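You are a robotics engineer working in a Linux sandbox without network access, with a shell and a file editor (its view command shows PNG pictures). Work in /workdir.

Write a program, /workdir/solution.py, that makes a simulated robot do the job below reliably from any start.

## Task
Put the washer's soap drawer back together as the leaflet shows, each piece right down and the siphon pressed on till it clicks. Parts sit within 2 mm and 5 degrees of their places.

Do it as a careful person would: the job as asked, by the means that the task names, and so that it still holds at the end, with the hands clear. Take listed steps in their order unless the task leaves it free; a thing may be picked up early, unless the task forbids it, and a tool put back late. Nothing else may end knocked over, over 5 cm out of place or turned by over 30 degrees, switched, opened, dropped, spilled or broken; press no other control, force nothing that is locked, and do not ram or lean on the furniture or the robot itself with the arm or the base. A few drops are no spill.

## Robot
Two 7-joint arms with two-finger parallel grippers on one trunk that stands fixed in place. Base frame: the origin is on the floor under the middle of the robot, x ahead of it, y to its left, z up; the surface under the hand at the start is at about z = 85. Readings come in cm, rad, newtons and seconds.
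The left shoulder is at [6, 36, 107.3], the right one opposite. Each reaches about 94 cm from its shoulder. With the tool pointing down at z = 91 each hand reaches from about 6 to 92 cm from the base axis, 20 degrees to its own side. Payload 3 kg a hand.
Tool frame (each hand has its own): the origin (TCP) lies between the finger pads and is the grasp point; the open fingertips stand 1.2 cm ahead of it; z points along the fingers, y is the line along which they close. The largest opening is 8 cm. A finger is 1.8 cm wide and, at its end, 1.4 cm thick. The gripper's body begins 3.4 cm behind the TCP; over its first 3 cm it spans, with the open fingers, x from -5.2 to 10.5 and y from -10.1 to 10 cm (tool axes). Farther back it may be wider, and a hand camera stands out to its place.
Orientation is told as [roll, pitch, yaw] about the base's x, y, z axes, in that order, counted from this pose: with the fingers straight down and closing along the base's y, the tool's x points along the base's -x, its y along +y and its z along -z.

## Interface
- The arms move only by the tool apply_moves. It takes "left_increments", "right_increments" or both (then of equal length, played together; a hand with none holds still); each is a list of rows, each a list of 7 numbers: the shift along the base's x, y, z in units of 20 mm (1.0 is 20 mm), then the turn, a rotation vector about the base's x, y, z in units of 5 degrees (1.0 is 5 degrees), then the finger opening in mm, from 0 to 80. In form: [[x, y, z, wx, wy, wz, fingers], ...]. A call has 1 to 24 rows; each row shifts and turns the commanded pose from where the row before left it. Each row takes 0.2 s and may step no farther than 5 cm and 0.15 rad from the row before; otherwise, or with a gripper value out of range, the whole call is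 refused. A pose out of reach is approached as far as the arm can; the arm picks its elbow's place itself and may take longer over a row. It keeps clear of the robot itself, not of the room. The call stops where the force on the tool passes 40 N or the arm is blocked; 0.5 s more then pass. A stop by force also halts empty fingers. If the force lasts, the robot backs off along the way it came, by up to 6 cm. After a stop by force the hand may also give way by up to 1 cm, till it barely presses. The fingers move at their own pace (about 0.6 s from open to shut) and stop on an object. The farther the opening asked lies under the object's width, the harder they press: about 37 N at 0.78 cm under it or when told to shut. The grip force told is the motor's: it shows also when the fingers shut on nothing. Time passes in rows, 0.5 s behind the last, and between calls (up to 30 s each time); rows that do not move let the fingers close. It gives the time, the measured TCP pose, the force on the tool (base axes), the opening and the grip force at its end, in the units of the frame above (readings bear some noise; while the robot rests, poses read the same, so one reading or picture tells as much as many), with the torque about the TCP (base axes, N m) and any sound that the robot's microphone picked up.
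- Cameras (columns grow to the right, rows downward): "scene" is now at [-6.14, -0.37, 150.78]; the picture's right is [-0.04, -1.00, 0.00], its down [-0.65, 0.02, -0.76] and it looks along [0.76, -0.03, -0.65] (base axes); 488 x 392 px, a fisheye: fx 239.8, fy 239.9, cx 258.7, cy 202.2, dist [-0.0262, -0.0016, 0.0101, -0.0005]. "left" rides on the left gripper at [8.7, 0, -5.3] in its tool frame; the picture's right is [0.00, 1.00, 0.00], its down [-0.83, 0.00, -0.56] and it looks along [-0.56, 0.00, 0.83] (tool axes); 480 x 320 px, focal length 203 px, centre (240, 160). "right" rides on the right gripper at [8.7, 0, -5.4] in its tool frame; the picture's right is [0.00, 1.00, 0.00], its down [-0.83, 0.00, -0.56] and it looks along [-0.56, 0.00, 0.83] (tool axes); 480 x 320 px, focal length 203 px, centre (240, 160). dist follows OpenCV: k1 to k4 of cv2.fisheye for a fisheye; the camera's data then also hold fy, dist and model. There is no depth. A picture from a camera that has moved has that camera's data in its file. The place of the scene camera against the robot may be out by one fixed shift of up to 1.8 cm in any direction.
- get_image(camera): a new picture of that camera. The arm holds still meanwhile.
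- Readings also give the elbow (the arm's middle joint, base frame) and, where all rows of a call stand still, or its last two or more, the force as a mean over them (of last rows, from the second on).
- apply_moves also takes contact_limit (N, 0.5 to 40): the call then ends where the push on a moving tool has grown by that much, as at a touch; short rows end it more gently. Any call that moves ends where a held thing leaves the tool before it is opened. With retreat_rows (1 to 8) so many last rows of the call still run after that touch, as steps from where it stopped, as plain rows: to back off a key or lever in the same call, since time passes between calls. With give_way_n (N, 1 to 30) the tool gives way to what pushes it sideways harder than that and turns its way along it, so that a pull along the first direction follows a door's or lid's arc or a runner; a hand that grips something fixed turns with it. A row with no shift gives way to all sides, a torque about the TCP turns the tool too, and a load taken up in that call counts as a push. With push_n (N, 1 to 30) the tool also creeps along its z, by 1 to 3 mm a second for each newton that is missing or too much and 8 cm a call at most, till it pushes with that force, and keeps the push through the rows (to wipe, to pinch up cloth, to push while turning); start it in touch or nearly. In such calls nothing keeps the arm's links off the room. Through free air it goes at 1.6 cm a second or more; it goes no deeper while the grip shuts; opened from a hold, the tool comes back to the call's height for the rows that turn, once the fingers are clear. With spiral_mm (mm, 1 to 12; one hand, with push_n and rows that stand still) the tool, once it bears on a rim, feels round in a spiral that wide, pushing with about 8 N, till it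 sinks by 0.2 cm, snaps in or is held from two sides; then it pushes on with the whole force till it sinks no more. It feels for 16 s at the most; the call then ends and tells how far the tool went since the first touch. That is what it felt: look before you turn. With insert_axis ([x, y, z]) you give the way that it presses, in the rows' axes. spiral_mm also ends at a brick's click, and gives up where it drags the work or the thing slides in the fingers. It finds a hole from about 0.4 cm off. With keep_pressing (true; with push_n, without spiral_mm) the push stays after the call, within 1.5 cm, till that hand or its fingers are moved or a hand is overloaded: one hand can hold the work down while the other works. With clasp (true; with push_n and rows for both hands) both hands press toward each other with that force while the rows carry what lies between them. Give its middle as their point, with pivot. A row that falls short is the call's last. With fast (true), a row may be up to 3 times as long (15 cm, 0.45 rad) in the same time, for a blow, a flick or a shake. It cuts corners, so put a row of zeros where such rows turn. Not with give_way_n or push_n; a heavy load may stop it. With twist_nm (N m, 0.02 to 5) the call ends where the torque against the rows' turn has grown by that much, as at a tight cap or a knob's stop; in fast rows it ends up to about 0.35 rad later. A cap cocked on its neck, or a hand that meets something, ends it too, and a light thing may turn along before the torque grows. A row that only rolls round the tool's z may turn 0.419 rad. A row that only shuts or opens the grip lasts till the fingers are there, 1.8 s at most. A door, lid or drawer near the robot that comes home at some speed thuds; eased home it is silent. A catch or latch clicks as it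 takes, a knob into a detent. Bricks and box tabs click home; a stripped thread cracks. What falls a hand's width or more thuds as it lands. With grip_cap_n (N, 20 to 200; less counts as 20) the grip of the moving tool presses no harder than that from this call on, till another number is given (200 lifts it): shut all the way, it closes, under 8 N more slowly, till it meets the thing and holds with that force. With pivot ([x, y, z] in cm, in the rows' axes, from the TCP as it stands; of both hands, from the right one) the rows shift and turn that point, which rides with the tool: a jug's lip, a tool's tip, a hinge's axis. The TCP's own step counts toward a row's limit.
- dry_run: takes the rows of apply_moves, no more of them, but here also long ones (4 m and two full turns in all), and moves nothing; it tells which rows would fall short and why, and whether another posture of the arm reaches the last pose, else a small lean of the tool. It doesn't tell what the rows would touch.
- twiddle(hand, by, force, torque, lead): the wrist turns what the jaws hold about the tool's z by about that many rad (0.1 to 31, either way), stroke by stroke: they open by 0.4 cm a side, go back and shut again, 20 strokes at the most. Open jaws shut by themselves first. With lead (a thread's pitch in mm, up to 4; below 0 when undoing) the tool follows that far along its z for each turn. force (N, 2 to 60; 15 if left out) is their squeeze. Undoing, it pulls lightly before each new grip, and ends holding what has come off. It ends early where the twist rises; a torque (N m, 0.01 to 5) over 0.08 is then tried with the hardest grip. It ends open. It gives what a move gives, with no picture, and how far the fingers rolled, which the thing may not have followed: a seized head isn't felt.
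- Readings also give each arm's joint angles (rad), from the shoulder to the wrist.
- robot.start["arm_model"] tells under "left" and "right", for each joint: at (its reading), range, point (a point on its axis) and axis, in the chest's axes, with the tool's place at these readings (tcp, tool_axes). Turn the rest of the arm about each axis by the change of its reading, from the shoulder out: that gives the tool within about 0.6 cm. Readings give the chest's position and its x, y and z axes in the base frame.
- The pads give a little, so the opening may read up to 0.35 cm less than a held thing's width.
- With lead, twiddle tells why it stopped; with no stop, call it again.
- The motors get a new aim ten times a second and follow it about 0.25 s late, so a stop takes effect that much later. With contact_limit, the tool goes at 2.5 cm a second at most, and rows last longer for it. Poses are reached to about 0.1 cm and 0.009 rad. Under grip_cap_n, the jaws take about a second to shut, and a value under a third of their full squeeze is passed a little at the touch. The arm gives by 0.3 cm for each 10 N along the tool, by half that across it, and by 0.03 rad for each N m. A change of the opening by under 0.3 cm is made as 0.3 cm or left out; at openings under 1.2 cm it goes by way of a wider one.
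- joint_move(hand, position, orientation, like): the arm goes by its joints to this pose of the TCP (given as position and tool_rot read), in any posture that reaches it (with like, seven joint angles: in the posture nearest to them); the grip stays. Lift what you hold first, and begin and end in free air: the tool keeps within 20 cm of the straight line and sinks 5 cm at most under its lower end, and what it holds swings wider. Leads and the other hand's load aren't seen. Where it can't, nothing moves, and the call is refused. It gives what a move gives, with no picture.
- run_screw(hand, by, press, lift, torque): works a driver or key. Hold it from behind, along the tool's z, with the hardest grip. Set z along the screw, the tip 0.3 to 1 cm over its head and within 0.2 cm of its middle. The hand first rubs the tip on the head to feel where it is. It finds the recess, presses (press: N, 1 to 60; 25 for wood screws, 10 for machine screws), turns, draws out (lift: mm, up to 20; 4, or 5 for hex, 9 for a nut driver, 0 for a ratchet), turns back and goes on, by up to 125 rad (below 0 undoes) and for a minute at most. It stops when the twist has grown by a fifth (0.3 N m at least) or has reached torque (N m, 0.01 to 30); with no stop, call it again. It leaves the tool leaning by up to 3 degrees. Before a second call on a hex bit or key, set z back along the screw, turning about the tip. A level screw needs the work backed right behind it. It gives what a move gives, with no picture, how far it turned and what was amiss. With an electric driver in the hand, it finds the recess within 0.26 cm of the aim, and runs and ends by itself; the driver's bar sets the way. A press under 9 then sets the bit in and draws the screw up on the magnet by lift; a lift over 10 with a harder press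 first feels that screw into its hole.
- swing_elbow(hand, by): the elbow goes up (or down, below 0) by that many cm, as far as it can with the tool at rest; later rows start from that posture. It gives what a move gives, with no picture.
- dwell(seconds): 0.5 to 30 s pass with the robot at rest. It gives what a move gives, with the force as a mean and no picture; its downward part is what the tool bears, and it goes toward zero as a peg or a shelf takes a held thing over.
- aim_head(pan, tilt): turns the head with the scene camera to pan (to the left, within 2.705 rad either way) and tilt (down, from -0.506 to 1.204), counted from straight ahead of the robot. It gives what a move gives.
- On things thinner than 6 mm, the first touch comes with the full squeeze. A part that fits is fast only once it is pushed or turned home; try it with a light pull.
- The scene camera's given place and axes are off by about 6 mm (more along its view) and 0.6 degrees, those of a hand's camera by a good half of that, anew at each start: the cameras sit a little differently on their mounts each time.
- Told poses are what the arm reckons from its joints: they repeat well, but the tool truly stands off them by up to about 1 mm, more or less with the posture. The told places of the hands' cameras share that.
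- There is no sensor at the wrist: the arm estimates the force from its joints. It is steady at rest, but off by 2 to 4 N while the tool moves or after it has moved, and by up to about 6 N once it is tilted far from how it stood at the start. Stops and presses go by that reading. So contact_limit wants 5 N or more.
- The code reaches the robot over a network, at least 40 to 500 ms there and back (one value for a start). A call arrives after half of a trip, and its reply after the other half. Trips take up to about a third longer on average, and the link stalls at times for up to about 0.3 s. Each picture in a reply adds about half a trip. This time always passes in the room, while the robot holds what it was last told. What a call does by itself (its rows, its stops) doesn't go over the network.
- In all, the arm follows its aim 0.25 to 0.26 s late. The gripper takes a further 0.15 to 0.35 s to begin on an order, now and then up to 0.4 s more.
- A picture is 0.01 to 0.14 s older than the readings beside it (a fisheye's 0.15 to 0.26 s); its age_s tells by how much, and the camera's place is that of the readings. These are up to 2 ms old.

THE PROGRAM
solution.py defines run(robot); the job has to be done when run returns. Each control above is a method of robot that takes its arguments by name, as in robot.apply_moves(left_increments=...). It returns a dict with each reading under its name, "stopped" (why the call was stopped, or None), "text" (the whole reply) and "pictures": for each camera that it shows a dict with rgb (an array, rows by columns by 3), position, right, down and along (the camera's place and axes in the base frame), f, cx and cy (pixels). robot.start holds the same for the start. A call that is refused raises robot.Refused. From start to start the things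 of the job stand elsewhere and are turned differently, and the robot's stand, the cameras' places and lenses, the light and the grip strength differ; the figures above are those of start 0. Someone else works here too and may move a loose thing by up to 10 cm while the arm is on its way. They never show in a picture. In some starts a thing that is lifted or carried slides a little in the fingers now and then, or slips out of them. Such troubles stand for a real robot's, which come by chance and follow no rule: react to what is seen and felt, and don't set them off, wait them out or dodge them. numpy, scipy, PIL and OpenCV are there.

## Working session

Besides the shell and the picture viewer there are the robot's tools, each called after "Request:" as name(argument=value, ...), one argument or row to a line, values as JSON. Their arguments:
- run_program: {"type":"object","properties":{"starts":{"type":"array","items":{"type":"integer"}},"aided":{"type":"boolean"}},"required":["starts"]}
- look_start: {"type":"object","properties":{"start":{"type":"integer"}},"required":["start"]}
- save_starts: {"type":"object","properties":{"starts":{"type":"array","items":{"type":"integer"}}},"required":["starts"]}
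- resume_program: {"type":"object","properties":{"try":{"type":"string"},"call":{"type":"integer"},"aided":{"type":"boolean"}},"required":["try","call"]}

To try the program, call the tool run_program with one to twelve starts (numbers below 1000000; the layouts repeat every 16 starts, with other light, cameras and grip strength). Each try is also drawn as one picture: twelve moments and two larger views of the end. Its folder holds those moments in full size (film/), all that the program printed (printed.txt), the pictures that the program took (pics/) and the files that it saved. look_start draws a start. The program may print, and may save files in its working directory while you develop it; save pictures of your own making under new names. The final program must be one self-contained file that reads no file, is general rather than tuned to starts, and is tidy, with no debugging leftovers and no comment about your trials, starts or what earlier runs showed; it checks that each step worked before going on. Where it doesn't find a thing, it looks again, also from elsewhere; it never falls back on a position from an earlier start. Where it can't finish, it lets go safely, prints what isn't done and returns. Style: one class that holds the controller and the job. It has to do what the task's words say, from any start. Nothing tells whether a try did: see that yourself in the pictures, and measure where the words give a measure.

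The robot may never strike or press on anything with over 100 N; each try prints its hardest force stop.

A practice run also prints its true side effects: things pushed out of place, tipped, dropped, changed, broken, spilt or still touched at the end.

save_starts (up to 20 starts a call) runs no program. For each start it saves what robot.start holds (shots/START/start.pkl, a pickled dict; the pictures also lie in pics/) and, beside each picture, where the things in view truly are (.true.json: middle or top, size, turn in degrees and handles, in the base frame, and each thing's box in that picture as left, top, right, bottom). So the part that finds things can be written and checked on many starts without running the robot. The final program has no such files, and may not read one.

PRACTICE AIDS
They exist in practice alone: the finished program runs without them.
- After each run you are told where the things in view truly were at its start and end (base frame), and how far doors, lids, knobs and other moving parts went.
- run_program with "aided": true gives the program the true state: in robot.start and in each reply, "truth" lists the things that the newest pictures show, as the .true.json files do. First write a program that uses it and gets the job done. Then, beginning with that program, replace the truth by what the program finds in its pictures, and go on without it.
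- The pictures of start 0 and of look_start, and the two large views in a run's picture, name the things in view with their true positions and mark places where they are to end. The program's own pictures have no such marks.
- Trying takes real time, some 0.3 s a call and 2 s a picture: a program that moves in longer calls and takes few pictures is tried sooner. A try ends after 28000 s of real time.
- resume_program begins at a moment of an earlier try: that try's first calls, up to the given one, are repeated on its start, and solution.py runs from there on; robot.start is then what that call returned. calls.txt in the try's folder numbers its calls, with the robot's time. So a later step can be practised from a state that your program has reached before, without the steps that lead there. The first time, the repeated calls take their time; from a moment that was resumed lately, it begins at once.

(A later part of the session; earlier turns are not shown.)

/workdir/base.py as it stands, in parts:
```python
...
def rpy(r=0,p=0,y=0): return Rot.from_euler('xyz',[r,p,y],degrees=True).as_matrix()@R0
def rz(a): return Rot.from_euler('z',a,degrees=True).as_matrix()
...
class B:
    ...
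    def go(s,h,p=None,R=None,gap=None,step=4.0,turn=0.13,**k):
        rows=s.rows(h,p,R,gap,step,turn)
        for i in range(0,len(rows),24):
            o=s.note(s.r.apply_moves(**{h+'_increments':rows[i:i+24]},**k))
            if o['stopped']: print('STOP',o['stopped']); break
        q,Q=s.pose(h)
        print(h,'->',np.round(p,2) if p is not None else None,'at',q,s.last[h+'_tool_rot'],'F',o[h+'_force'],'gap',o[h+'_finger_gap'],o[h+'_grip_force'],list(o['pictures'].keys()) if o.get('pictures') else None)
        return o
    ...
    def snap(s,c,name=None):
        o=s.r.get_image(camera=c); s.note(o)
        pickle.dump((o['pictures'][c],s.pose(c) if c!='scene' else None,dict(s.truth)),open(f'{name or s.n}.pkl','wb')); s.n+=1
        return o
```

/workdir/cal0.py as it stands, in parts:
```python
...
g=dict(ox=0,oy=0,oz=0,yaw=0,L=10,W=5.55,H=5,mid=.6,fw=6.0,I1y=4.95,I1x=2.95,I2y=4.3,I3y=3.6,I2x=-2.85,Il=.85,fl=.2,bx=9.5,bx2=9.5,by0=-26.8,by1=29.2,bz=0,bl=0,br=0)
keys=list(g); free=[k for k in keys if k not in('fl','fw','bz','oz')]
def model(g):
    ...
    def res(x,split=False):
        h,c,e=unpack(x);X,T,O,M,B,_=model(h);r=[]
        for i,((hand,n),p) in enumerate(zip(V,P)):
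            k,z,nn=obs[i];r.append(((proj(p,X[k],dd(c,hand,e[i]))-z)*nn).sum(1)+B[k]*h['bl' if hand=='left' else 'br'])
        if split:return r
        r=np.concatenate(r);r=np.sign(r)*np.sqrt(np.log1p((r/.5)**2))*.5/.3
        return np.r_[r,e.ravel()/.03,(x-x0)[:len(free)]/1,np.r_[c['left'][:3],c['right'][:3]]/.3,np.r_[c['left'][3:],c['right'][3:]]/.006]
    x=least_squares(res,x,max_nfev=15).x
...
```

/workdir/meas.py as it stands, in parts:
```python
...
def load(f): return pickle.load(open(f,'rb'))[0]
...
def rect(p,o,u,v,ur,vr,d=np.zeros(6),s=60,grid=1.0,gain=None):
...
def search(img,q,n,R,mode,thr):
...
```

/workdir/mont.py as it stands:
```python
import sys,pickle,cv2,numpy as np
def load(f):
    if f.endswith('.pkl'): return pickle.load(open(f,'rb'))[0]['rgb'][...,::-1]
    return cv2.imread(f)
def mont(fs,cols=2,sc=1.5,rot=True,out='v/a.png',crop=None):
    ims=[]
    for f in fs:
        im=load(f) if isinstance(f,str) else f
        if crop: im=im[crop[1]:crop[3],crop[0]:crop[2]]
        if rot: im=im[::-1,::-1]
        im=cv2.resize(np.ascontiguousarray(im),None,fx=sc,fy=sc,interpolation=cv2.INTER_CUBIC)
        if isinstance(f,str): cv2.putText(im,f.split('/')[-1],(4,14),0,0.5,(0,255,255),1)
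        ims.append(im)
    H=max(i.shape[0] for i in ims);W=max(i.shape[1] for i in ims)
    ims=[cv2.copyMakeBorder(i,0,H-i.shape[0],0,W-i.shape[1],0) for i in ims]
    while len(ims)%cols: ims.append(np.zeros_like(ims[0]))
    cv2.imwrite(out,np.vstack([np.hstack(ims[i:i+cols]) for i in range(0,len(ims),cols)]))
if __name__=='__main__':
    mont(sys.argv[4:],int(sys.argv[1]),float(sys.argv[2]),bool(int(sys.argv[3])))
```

```bash
cd /workdir; sed -i "s/not in('fl','fw','bz','oz')/not in('fw','bz','oz','ox','oy','yaw')/; s/e.ravel()\/.03/e.ravel()\/.05/" cal0.py; python3 cal0.py; python3 -c "
from meas import *
d='runs/004_start0/'
h,c,D=pickle.load(open('cal0.pkl','rb'))
S=np.array([55.5,-5.2,86.1])
def R(n,o,u,v,ur,vr,s=80,**k): return rect(load(d+n+'.pkl'),S+o,u,v,ur,vr,D[n],s=s,**k)
a=R('s_a',[0.3,0,0],[0,-1,0],[0,0,-1],(1,6),(-5.6,.4),gain=(90,230))
b=R('s_a',[5.1,0,0],[0,-1,0],[0,0,-1],(-2.5,2.5),(-5.6,.4),gain=(70,220))
c=R('s_e',[0,-7.3,0],[1,0,0],[0,0,-1],(0.5,5.5),(-5.6,.4),gain=(90,240))
e=R('s_e',[0,-3.5,0],[1,0,0],[0,0,-1],(-6,-1),(-5.6,.4),gain=(70,240))
r1=np.hstack([a,b,c,e])
a=R('s_top-2',[0,0,4.5],[0,-1,0],[-1,0,0],(-2,5),(-6,6),gain=(70,255))
b=R('s_top-7',[0,0,3.0],[0,-1,0],[-1,0,0],(5,11),(-6,6),gain=(70,255))
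c=R('s_top8',[0,0,4.95],[0,-1,0],[-1,0,0],(-12,-5),(-6.5,5.5),gain=(70,255))
cv2.imwrite('v/a.png',np.vstack([r1,np.hstack([a,b,c])]))
"
```

```text
{'ox': 0.0, 'oy': 0.0, 'oz': 0.0, 'yaw': 0.0, 'L': 9.957, 'W': 5.457, 'H': 5.032, 'mid': 0.592, 'fw': 6.0, 'I1y': 5.02, 'I1x': 3.017, 'I2y': 4.367, 'I3y': 3.683, 'I2x': -2.389, 'Il': 0.848, 'fl': 0.526, 'bx': 9.282, 'bx2': 9.5, 'by0': -26.699, 'by1': 29.094, 'bz': 0.0, 'bl': 0.942, 'br': 0.449}
{'left': array([ 0.0106, -0.1295, -0.1889,  0.0025,  0.0049,  0.0008]), 'right': array([-7.510e-02,  4.629e-01,  4.326e-01,  3.000e-04,  6.300e-03,
       -1.900e-03])}
s_top8 151 0.09 [-0.02  -0.044 -0.02 ]
s_top3 166 0.09 [ 0.015 -0.033  0.002]
s_top-2 169 0.1 [ 0.01  -0.023  0.002]
s_top-7 169 0.09 [-0.02  -0.043  0.015]
s_a 122 0.12 [-0.003 -0.026  0.013]
s_b 118 0.12 [-0.054  0.009 -0.018]
s_c 127 0.14 [-0.023  0.062  0.013]
s_d 133 0.17 [-0.045  0.058  0.005]
g_top 91 0.09 [ 0.052 -0.051 -0.039]
g_b 57 0.11 [ 0.129 -0.001 -0.063]
f_b 31 0.23 [ 0.013 -0.042 -0.015]
f_c 33 0.11 [-0.029  0.065 -0.009]
f_d 37 0.16 [-0.025  0.066  0.109]
s_e 149 0.13 [ 0.002 -0.005  0.015]
p_b 78 0.12 [-0.004  0.018 -0.003]
```

View /workdir/v/a.png

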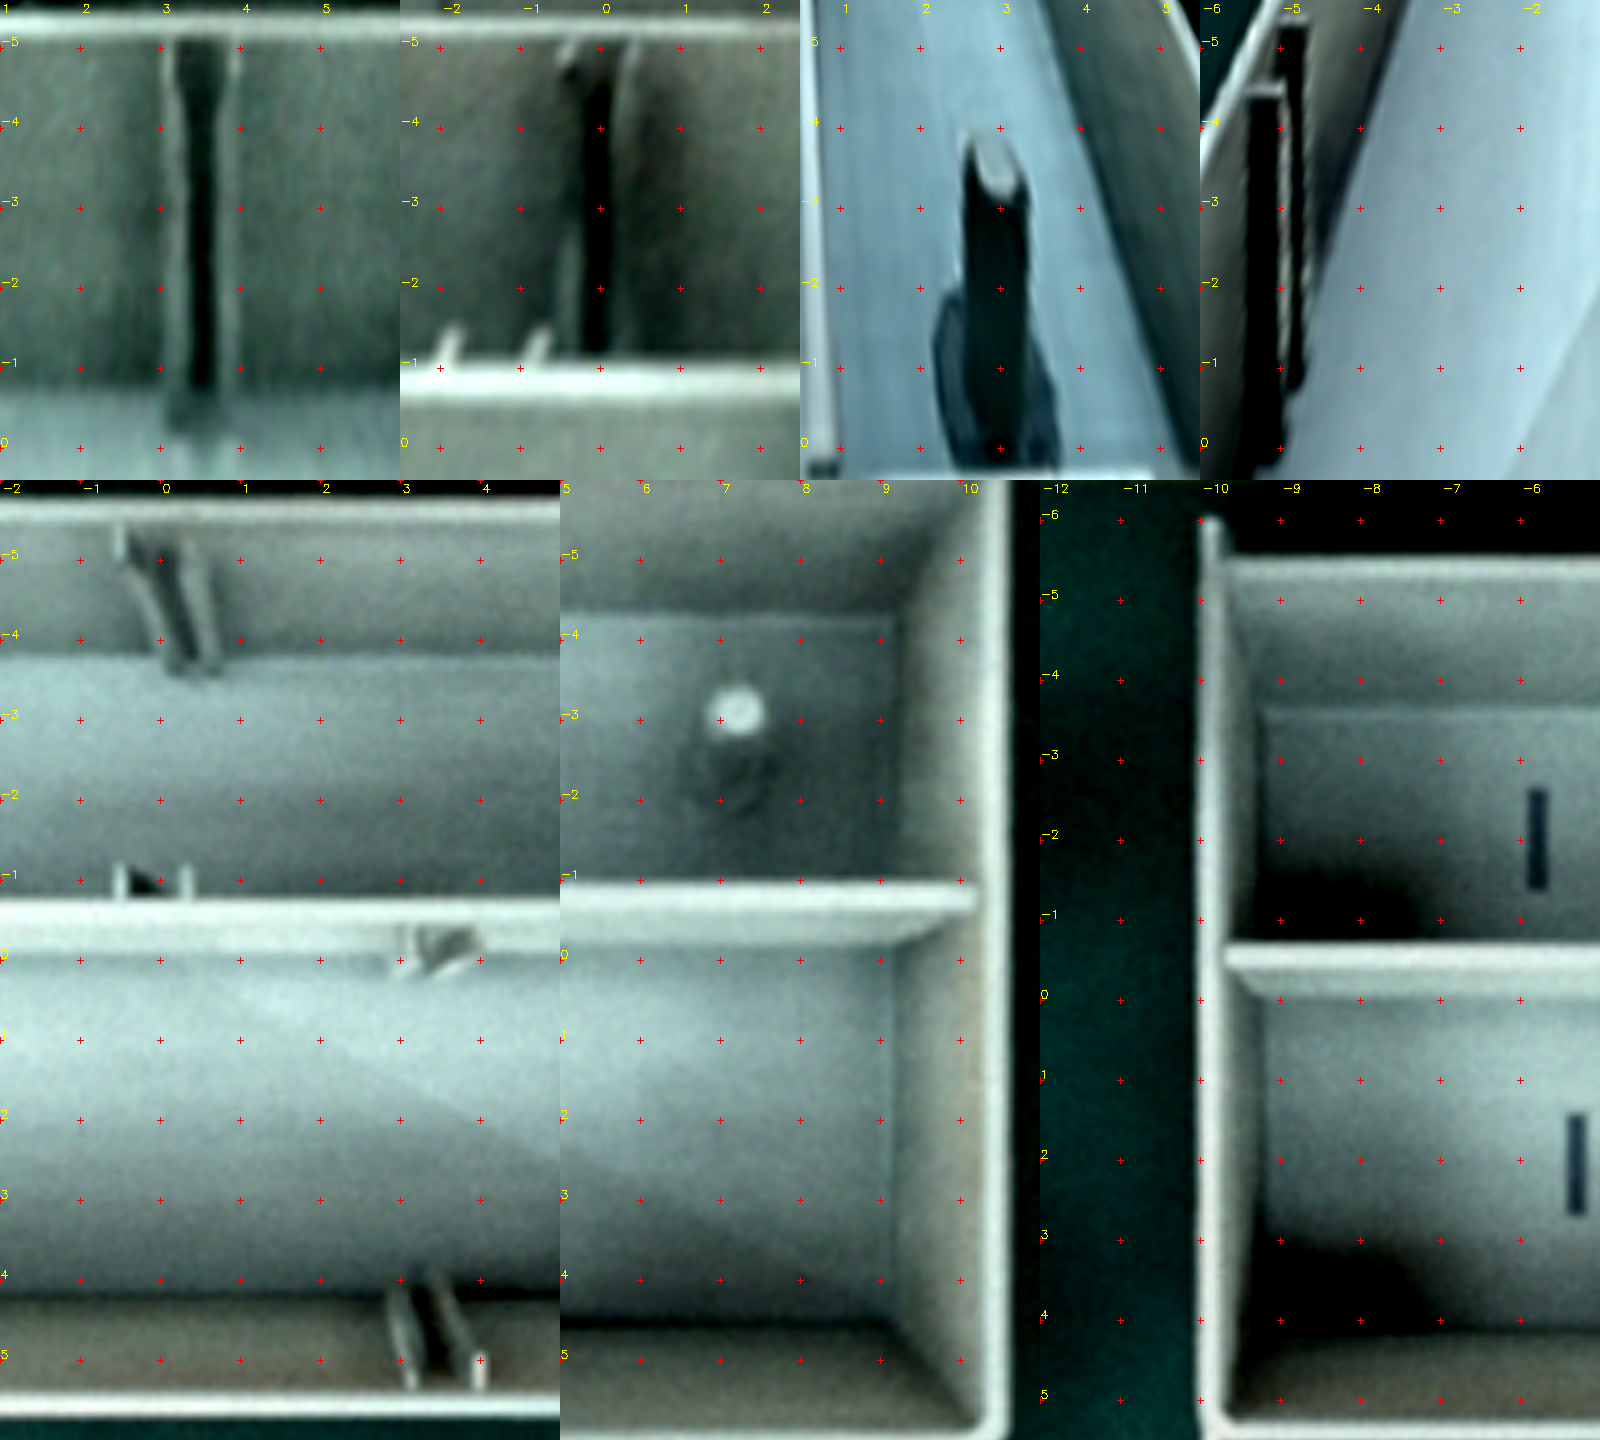

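```bash
cd /workdir
python3 -c "
from meas import *
d='runs/004_start0/'
h,c,D=pickle.load(open('cal0.pkl','rb'))
S=np.array([55.5,-5.2,86.1])
def R(n,o,u,v,ur,vr,s=60,hand='left',**k): return rect(load(d+n+'.pkl'),o,u,v,ur,vr,D.get(n,c[hand]),s=s,**k)
a=R('g_a',[50.3,11.65,86.1],[1,0,0],[0,0,-1],(-4,12),(-7.5,.5))
b=R('g_b',[50.3,11.35,86.1],[1,0,0],[0,0,-1],(-4,4),(-7.5,.5))
F=np.array([49.9,19.7,86.1]);n=np.array([-1,1,0])/2**.5;t=np.array([-1,-1,0])/2**.5
e=R('f_b',F+n*1.15,t,[0,0,-1],(-8,8),(-7.5,.5))
f=R('f_a',F+t*6.8,-n,[0,0,-1],(-2,2),(-7.5,.5))
g=R('f_d',F-t*6.8,-n,[0,0,-1],(-2,2),(-7.5,.5))
i=R('f_top',F+[0,0,7],t,n,(-8,8),(-2,2))
j=R('p_top',[53.3,-25,87],[.208,.978,0],[-.978,.208,0],(-4,4),(-2,2),hand='right')
cv2.imwrite('v/a.png',np.vstack([np.hstack([a,b]),np.hstack([e,f,g]),np.hstack([i,j])]))
"
cat > e3.py <<'E'
def run(robot):
    b=B(robot)
    T={k:np.array(v['centre']) for k,v in b.truth.items()}
    S=T['soap drawer shell']*[1,1,0]+[0,0,86.1]
    # hand photos
    b.go('left',[42,8,105],rpy(0,0,0),gap=30)
    b.go('right',[42,-20,103],rz(90)@rpy(0,-45,0)); b.snap('right','h_side')
    b.go('left',[42,8,105],rpy(0,0,-90)); b.snap('right','h_front')
    b.go('left',[42,0,103],rpy(0,0,-90)); b.snap('right','h_front2')
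    b.go('left',[42,-6,103],rpy(0,0,-90),gap=40); b.snap('right','h_front3')
    b.go('left',[45,12,105],rpy(0,0,0),gap=20)
    b.go('right',S+[0,-24,12],rz(90)@rpy(0,-25,0))
    for name,tgt in(('liquid gate',[-2.4,-3.5]),('drawer divider',[3,0])):
        G=T[name]
        b.go('left',[G[0],G[1],98],rpy(),gap=20)
        b.go('left',[G[0],G[1],92.2],rpy(),step=2)
        o=b.go('left',[G[0],G[1],92.2],rpy(),gap=0); b.snap('left',name[-4:]+'_grip')
        o=b.go('left',[G[0],G[1],98.5],rpy(),step=1.5); b.snap('left',name[-4:]+'_up')
        p=S+[tgt[0],tgt[1],12]
        b.go('left',p,rpy());b.go('left',p-[0,0,.5],rpy());b.snap('left',name[-4:]+'_overL');b.snap('right',name[-4:]+'_overR'); print(b.truth[name])
        o=b.go('left',p-[0,0,5.7],rpy(),step=1,contact_limit=10);print(o['text'].split('\n')[0:3]);b.snap('left',name[-4:]+'_inL'); print(b.truth[name])
        b.go('left',None,None,gap=20);b.go('left',p,rpy());b.snap('left',name[-4:]+'_doneL');print(b.truth[name])
    b.go('left',S+[0,12,10],rpy(),gap=0)
    b.go('left',S+[0,12,4],rpy(),gap=0)
    o=b.go('left',S+[0,10.5,4],rpy(),step=.3,contact_limit=20);print(o['text']);b.snap('right','push');print(b.truth['soap drawer shell'],b.truth['drawer kit board'])
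    b.go('left',S+[0,12,4],rpy());b.go('left',S+[0,12,14],rpy())
E
cat base.py e3.py > solution.py
```

```text
(no output)
```

View /workdir/v/a.png

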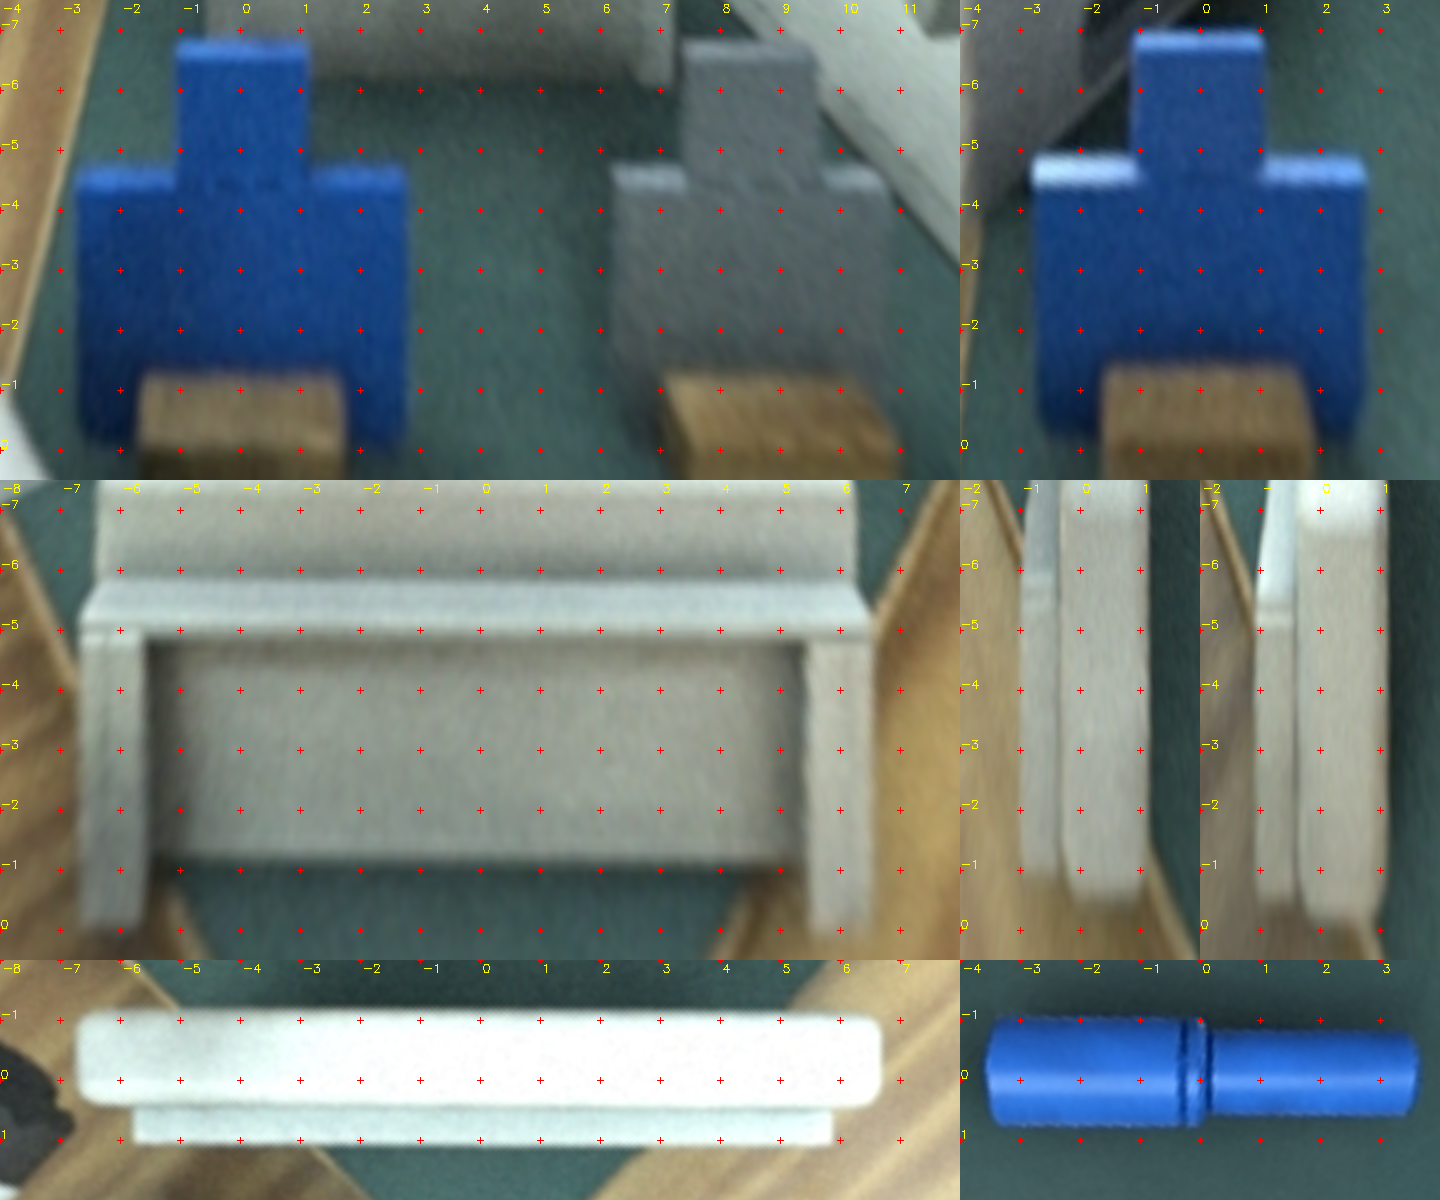

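Request:
run_program(
  starts=[0],
  aided=true,
)

```text
start 0: the program ran to its end; ended at 50 s after 47 calls; force stops 0; side effects: none; picture: runs/005_start0/film.png
truly, at the start (base frame, cm): liquid gate middle [50.3, 11.5, 89.4], turned -90.0 degrees; drawer divider middle [58.8, 11.5, 89.4], turned -90.0 degrees; softener cover middle [66.2, -31.9, 86.8], turned 20.0 degrees; drawer front middle [49.9, 19.7, 89.6], turned 135.0 degrees; softener siphon middle [53.3, -25.0, 87.0], turned 168.0 degrees; button press lever middle [79.3, -20.1, 114.2], turned to -0.0 degrees (shut 0.0, open 45.0); leaflet middle [71.7, 10.0, 99.7], turned -90.0 degrees; laundry brush middle [51.0, 33.0, 87.1], turned -80.0 degrees; press ram middle [80.0, -17.0, 99.8], slid to -0.0 (shut 0.0, open 5.2); soap drawer shell middle [55.5, -5.2, 88.6], turned -90.0 degrees; drawer kit board middle [55.5, -4.0, 86.2], turned -90.0 degrees; laundry soap bar middle [51.0, 50.0, 86.7], turned -75.0 degrees; ultrasonic timer middle [75.7, -41.5, 89.6], turned to 0.0 degrees (shut 0.0, open 270.0); laundry scale tare button middle [68.7, 54.6, 88.1], slid to -0.0 (shut 0.0, open 0.2)
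truly, at the end (base frame, cm): liquid gate middle [53.1, -9.7, 89.8], turned -90.0 degrees; drawer divider middle [58.4, -6.2, 89.8], turned -90.0 degrees; softener cover middle [66.2, -31.9, 86.8], turned 20.0 degrees; drawer front middle [49.9, 19.7, 89.6], turned 135.0 degrees; softener siphon middle [53.3, -25.0, 87.0], turned 168.0 degrees; leaflet middle [71.7, 10.0, 99.7], turned -90.0 degrees; soap drawer shell middle [55.5, -6.2, 88.6], turned -90.0 degrees; drawer kit board middle [55.5, -4.0, 86.2], turned -90.0 degrees; sealer arm middle [80.4, 12.4, 102.1], turned to -28.0 degrees (shut -28.0, open 0.0); press ram middle [80.0, -17.0, 99.8], slid to -0.0 (shut 0.0, open 5.2); belt buckle middle [55.5, -54.0, 85.7], turned -90.0 degrees; laundry brush middle [51.0, 33.0, 87.1], turned -80.0 degrees; button press lever middle [79.3, -20.1, 114.2], turned to -0.0 degrees (shut 0.0, open 45.0); button tray middle [53.0, -57.0, 86.2], turned -90.0 degrees; button blank middle [51.0, -57.0, 85.9], turned -90.0 degrees; belt buckle middle [55.5, -60.0, 85.7], turned -90.0 degrees
truly, parts that move: button press lever turns from 0 (shut) to 45 (open) degrees: -0 at the start, -0 to -0 on the way, -0 at the end; press ram slides from 0 (shut) to 52 (open) mm: -0 at the start, -0 to -0 on the way, -0 at the end; ultrasonic timer turns from 0 (shut) to 270 (open) degrees: 0 at the start, 0 to 0 on the way, 0 at the end; laundry scale tare button slides from 0 (shut) to 2 (open) mm: -0 at the start, -0 to -0 on the way, -0 at the end; sealer arm turns from -28 (shut) to 0 (open) degrees: -28 at the start, -28 to -28 on the way, -28 at the end
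47 -5.21 97.54] [0.0, -0.002, 0.003] F [-1.9, 1.0, 0.5] gap 0.24 36.5 None
{'name': 'drawer divider', 'centre': [58.4, -5.2, 94.8], 'size': [0.3, 4.4, 6.6], 'yaw': -90.0, 'tilt': 0, 'foot_top_z': [91.5, 98.1]}
left -> [58.5 -5.2 92.4] at [58.54 -5.22 92.55] [0.0, -0.002, 0.005] F [-1.3, 1.5, 3.8] gap 0.24 36.8 None
['time: 41.0', 'left_position: [58.54, -5.22, 92.55]', 'left_tool_rot: [0.0, -0.002, 0.005]']
{'name': 'drawer divider', 'centre': [58.5, -5.2, 89.8], 'size': [0.3, 4.4, 6.6], 'yaw': -90.0, 'tilt': 0, 'foot_top_z': [86.5, 93.1]}
left -> None at [58.53 -5.22 92.35] [0.0, 0.007, -0.003] F [-1.9, 3.1, -0.7] gap 1.96 0.1 None
left -> [58.5 -5.2 98.1] at [58.48 -5.22 98.12] [0.002, 0.0, 0.005] F [-1.3, 2.2, 0.7] gap 1.96 0.0 None
{'name': 'drawer divider', 'centre': [58.5, -5.2, 89.8], 'size': [0.3, 4.4, 6.6], 'yaw': -90.0, 'tilt': 0, 'foot_top_z': [86.5, 93.1]}
left -> [55.5  6.8 96.1] at [55.47  6.79 96.11] [-0.006, -0.004, 0.002] F [-1.7, 2.7, 1.0] gap 0.0 28.9 None
left -> [55.5  6.8 90.1] at [55.55  6.85 90.07] [0.002, 0.003, -0.005] F [-2.7, 1.9, -1.1] gap 0.0 28.6 None
left -> [55.5  5.3 90.1] at [55.54  5.34 90.41] [-0.005, -0.002, 0.0] F [0.5, 6.3, 4.8] gap 0.0 28.7 None
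time: 47.6
left_position: [55.54, 5.34, 90.41]
left_tool_rot: [-0.005, -0.002, 0.0]
left_force: [0.5, 6.3, 4.8]
left_torque: [-0.28, -0.17, 0.03]
left_finger_gap: 0.0
left_grip_force: 28.7
left_joint angles: [0.379, 0.332, 0.178, 2.098, -0.082, 0.716, 0.609]
left_elbow: [22.1, 28.0, 134.51]
right_position: [55.52, -29.14, 98.09]
right_tool_rot: [0.0, -0.435, 1.571]
right_force: [-0.9, -1.1, 2.8]
right_torque: [-0.09, 0.07, 0.04]
right_finger_gap: 8.01
right_grip_force: 0.0
right_joint angles: [0.67, -0.01, -0.644, 2.349, 0.571, 0.874, -1.934]
right_elbow: [14.0, -36.0, 139.0]
left joints allow a turn about the tool's z of: [4.887, -1.571]
chest position: [0.0, 0.02, 107.31]
chest axes: [[1.0, 0.0, 0.0001], [0.0, 1.0, -0.0001], [-0.0001, 0.0001, 1.0]]
head pan, tilt: [-0.037, 0.709]
{'name': 'soap drawer shell', 'centre': [55.5, -6.2, 88.6], 'size': [20.0, 12.2, 5.0], 'yaw': -90.0, 'tilt': 0, 'foot_top_z': [86.1, 91.1]} {'name': 'drawer kit board', 'centre': [55.5, -4.0, 86.2], 'size': [56.0, 19.0, 2.5], 'yaw': -90.0, 'tilt': 0, 'foot_top_z': [85.0, 87.5]}
left -> [55.5  6.8 90.1] at [55.43  6.7  89.77] [0.002, -0.002, -0.002] F [-1.2, -0.5, 0.4] gap 0.0 29.0 None
left -> [ 55.5   6.8 100.1] at [ 55.48   6.83 100.08] [0.003, 0.004, 0.007] F [-0.8, 1.2, 0.0] gap 0.0 28.5 None
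```

```bash
cd /workdir; head -32 runs/005_start0/printed.txt | tail -26 | cut -c1-170; python3 -c "
from mont import *
d='runs/005_start0/'
mont([d+n+'.pkl' for n in 'h_side h_front2 h_front3 gate_grip gate_overL gate_overR'.split()],2,1.7,True)
"
```

```text
right -> [ 55.5 -29.2  98.1] at [ 55.52 -29.25  98.14] [0.002, -0.435, 1.571] F [-2.1, -0.6, 4.0] gap 8.01 0.0 None
left -> [50.3 11.5 98. ] at [50.34 11.6  97.99] [0.0, 0.002, 0.002] F [-2.4, 1.2, 0.8] gap 1.96 0.0 None
left -> [50.3 11.5 92.2] at [50.3  11.48 92.16] [0.002, 0.0, 0.002] F [-0.9, 1.6, 0.4] gap 1.96 0.2 None
left -> [50.3 11.5 92.2] at [50.31 11.47 92.24] [0.002, 0.0, 0.002] F [-0.9, 1.9, 0.2] gap 0.24 36.9 None
left -> [50.3 11.5 98.5] at [50.29 11.48 98.43] [0.002, 0.002, -0.006] F [-0.1, 2.0, 0.2] gap 0.24 37.1 None
left -> [53.1 -8.7 98.1] at [53.14 -8.66 98.15] [-0.005, -0.005, 0.003] F [-0.4, 3.3, 1.2] gap 0.24 36.7 None
left -> [53.1 -8.7 97.6] at [53.11 -8.67 97.55] [0.001, 0.002, -0.002] F [-1.9, 0.9, 1.8] gap 0.24 37.1 None
{'name': 'liquid gate', 'centre': [53.1, -8.6, 94.8], 'size': [0.3, 5.5, 6.6], 'yaw': -90.0, 'tilt': 0, 'foot_top_z': [91.5, 98.1]}
left -> [53.1 -8.7 92.4] at [53.09 -8.67 92.55] [0.001, 0.002, -0.002] F [-0.6, 2.8, 5.0] gap 0.24 36.4 None
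['time: 27.0', 'left_position: [53.09, -8.67, 92.55]', 'left_tool_rot: [0.001, 0.002, -0.002]']
{'name': 'liquid gate', 'centre': [53.1, -8.7, 89.8], 'size': [0.3, 5.5, 6.6], 'yaw': -90.0, 'tilt': 0, 'foot_top_z': [86.5, 93.1]}
left -> None at [53.09 -8.67 92.55] [0.001, 0.002, -0.002] F [0.4, 2.1, 0.8] gap 1.96 0.1 None
left -> [53.1 -8.7 98.1] at [53.03 -8.67 97.93] [0.001, 0.002, -0.002] F [-1.3, 1.2, 1.8] gap 1.96 0.2 None
{'name': 'liquid gate', 'centre': [53.1, -8.6, 89.8], 'size': [0.3, 5.5, 6.6], 'yaw': -90.0, 'tilt': 0, 'foot_top_z': [86.5, 93.1]}
left -> [58.8 11.5 98. ] at [58.87 11.45 98.06] [-0.002, -0.002, 0.004] F [-2.2, 1.0, 1.8] gap 1.96 0.1 None
left -> [58.8 11.5 92.2] at [58.74 11.53 92.14] [0.0, -0.002, 0.005] F [0.1, 2.9, 1.4] gap 1.96 0.1 None
left -> [58.8 11.5 92.2] at [58.85 11.55 92.15] [0.0, -0.002, -0.003] F [-0.9, 2.4, 0.4] gap 0.24 37.3 None
left -> [58.8 11.5 98.5] at [58.78 11.41 98.52] [0.0, 0.0, -0.003] F [-2.9, 1.9, -0.4] gap 0.24 37.0 None
left -> [58.5 -5.2 98.1] at [58.55 -5.16 98.22] [0.002, -0.002, -0.003] F [0.0, 4.3, -0.2] gap 0.24 37.2 None
left -> [58.5 -5.2 97.6] at [58.47 -5.21 97.54] [0.0, -0.002, 0.003] F [-1.9, 1.0, 0.5] gap 0.24 36.5 None
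{'name': 'drawer divider', 'centre': [58.4, -5.2, 94.8], 'size': [0.3, 4.4, 6.6], 'yaw': -90.0, 'tilt': 0, 'foot_top_z': [91.5, 98.1]}
left -> [58.5 -5.2 92.4] at [58.54 -5.22 92.55] [0.0, -0.002, 0.005] F [-1.3, 1.5, 3.8] gap 0.24 36.8 None
['time: 41.0', 'left_position: [58.54, -5.22, 92.55]', 'left_tool_rot: [0.0, -0.002, 0.005]']
{'name': 'drawer divider', 'centre': [58.5, -5.2, 89.8], 'size': [0.3, 4.4, 6.6], 'yaw': -90.0, 'tilt': 0, 'foot_top_z': [86.5, 93.1]}
left -> None at [58.53 -5.22 92.35] [0.0, 0.007, -0.003] F [-1.9, 3.1, -0.7] gap 1.96 0.1 None
left -> [58.5 -5.2 98.1] at [58.48 -5.22 98.12] [0.002, 0.0, 0.005] F [-1.3, 2.2, 0.7] gap 1.96 0.0 None
```

View /workdir/v/a.png

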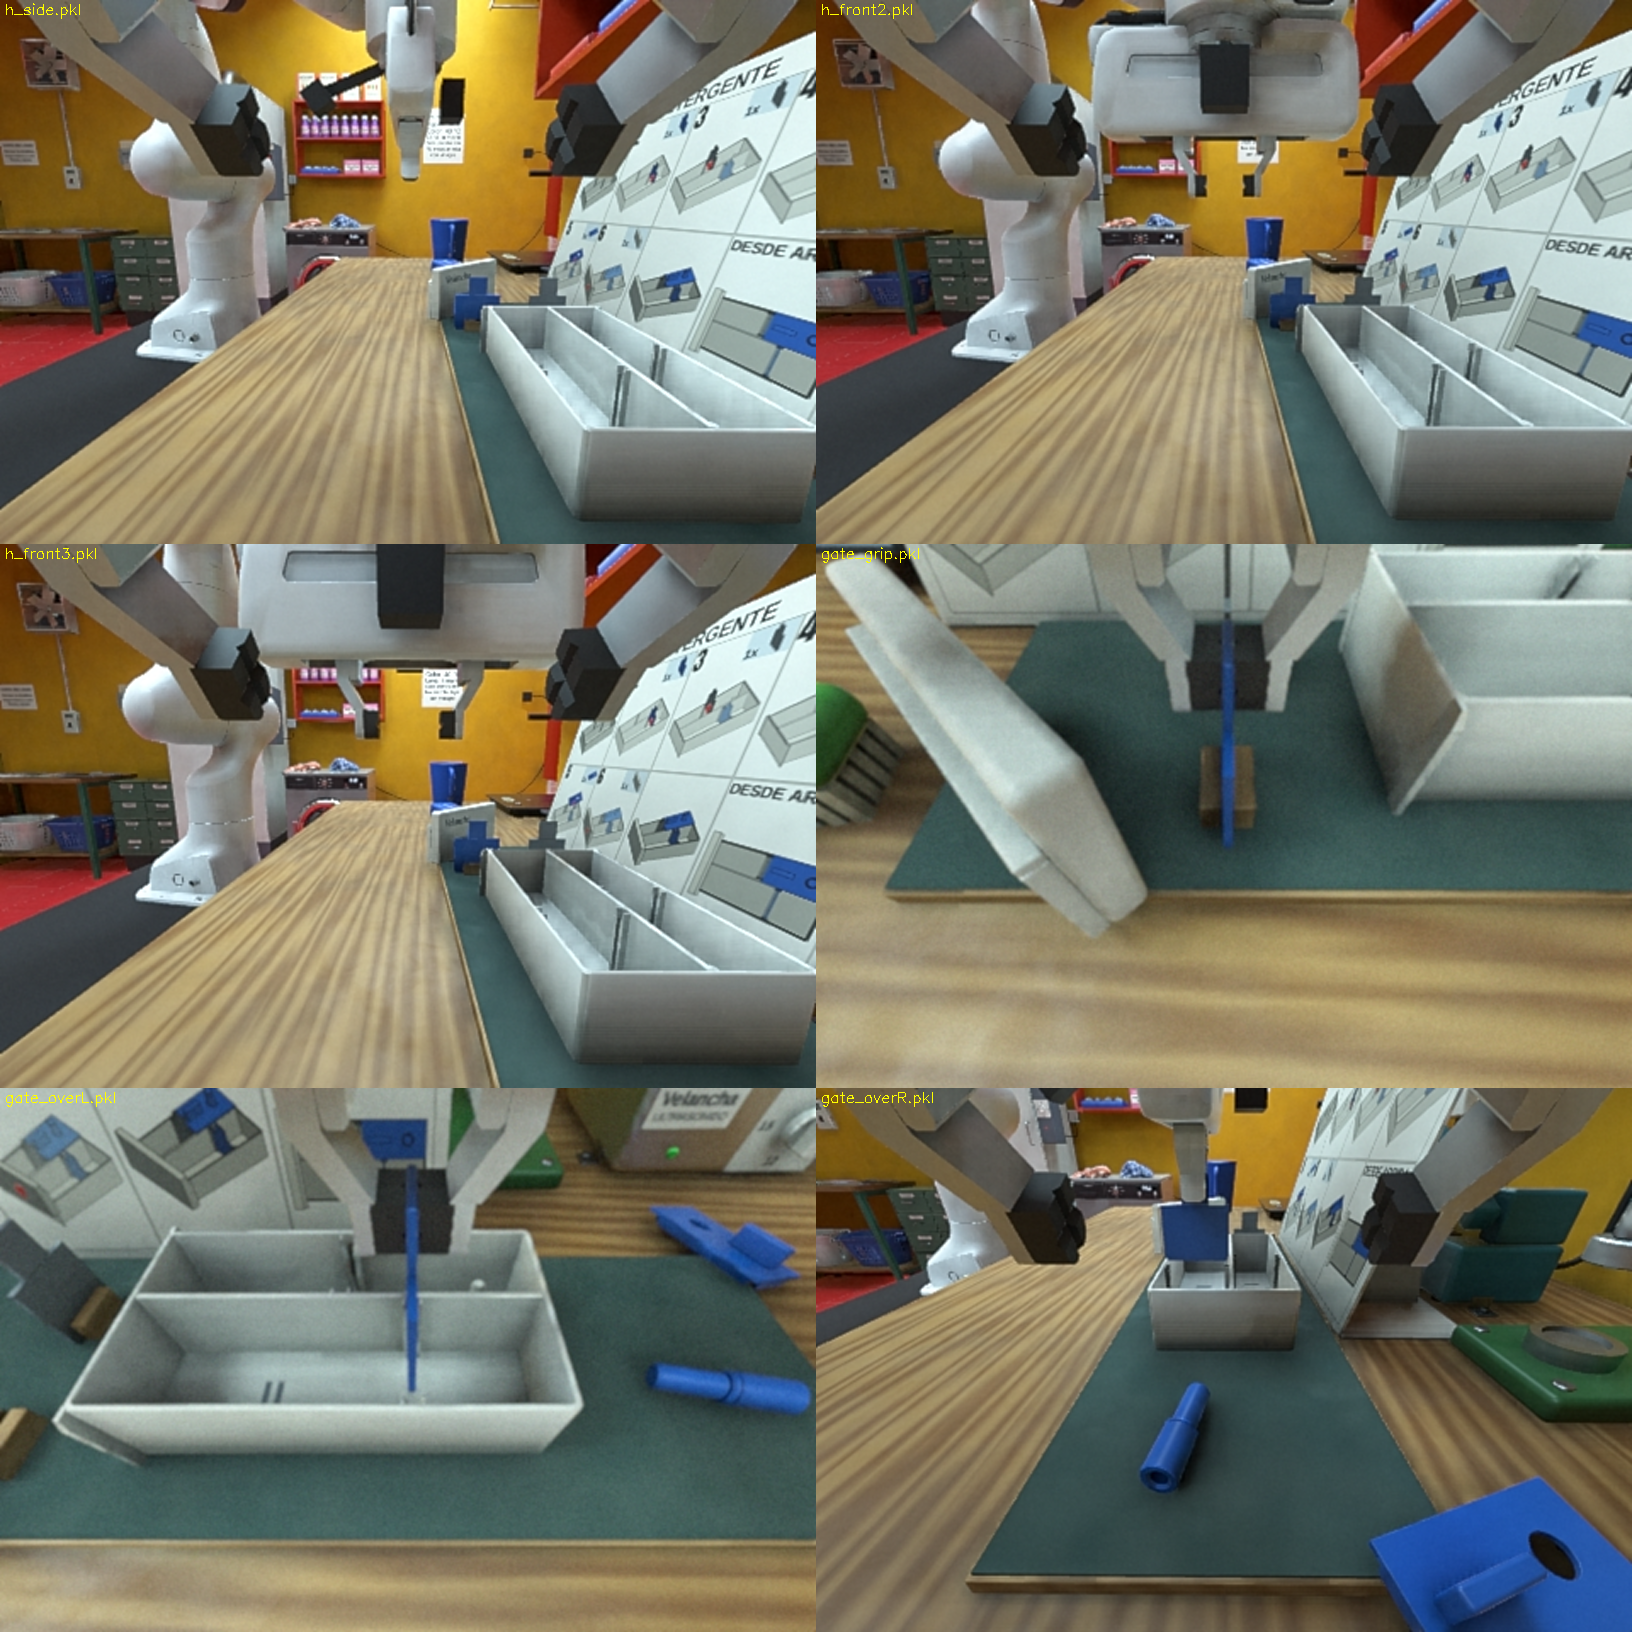

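```bash
cd /workdir
python3 -c "
from meas import *
d='runs/005_start0/'
h,c,D=pickle.load(open('cal0.pkl','rb'))
def R(n,o,u,v,ur,vr,s=40,hand='right',**k): return rect(load(d+n+'.pkl'),o,u,v,ur,vr,c[hand],s=s,**k)
a=R('h_side',[42,8,105],[-1,0,0],[0,0,-1],(-8,12),(-16,2))
b=R('h_front3',[42,-6,103],[1,0,0],[0,0,-1],(-11,11),(-16,2))
e=R('h_front3',[42,-6.9,103],[1,0,0],[0,0,-1],(-5.25,5.25),(-5,2),s=80)
f=R('gate_overR',[53.11,-8.67-1.5,97.55],[-1,0,0],[0,0,-1],(-5,5),(-5,2),s=80)
cv2.imwrite('v/a.png',np.vstack([np.hstack([a,b]),np.hstack([f,e,np.zeros((560,40,3),np.uint8)])]))
"
```

```text
(no output)
```

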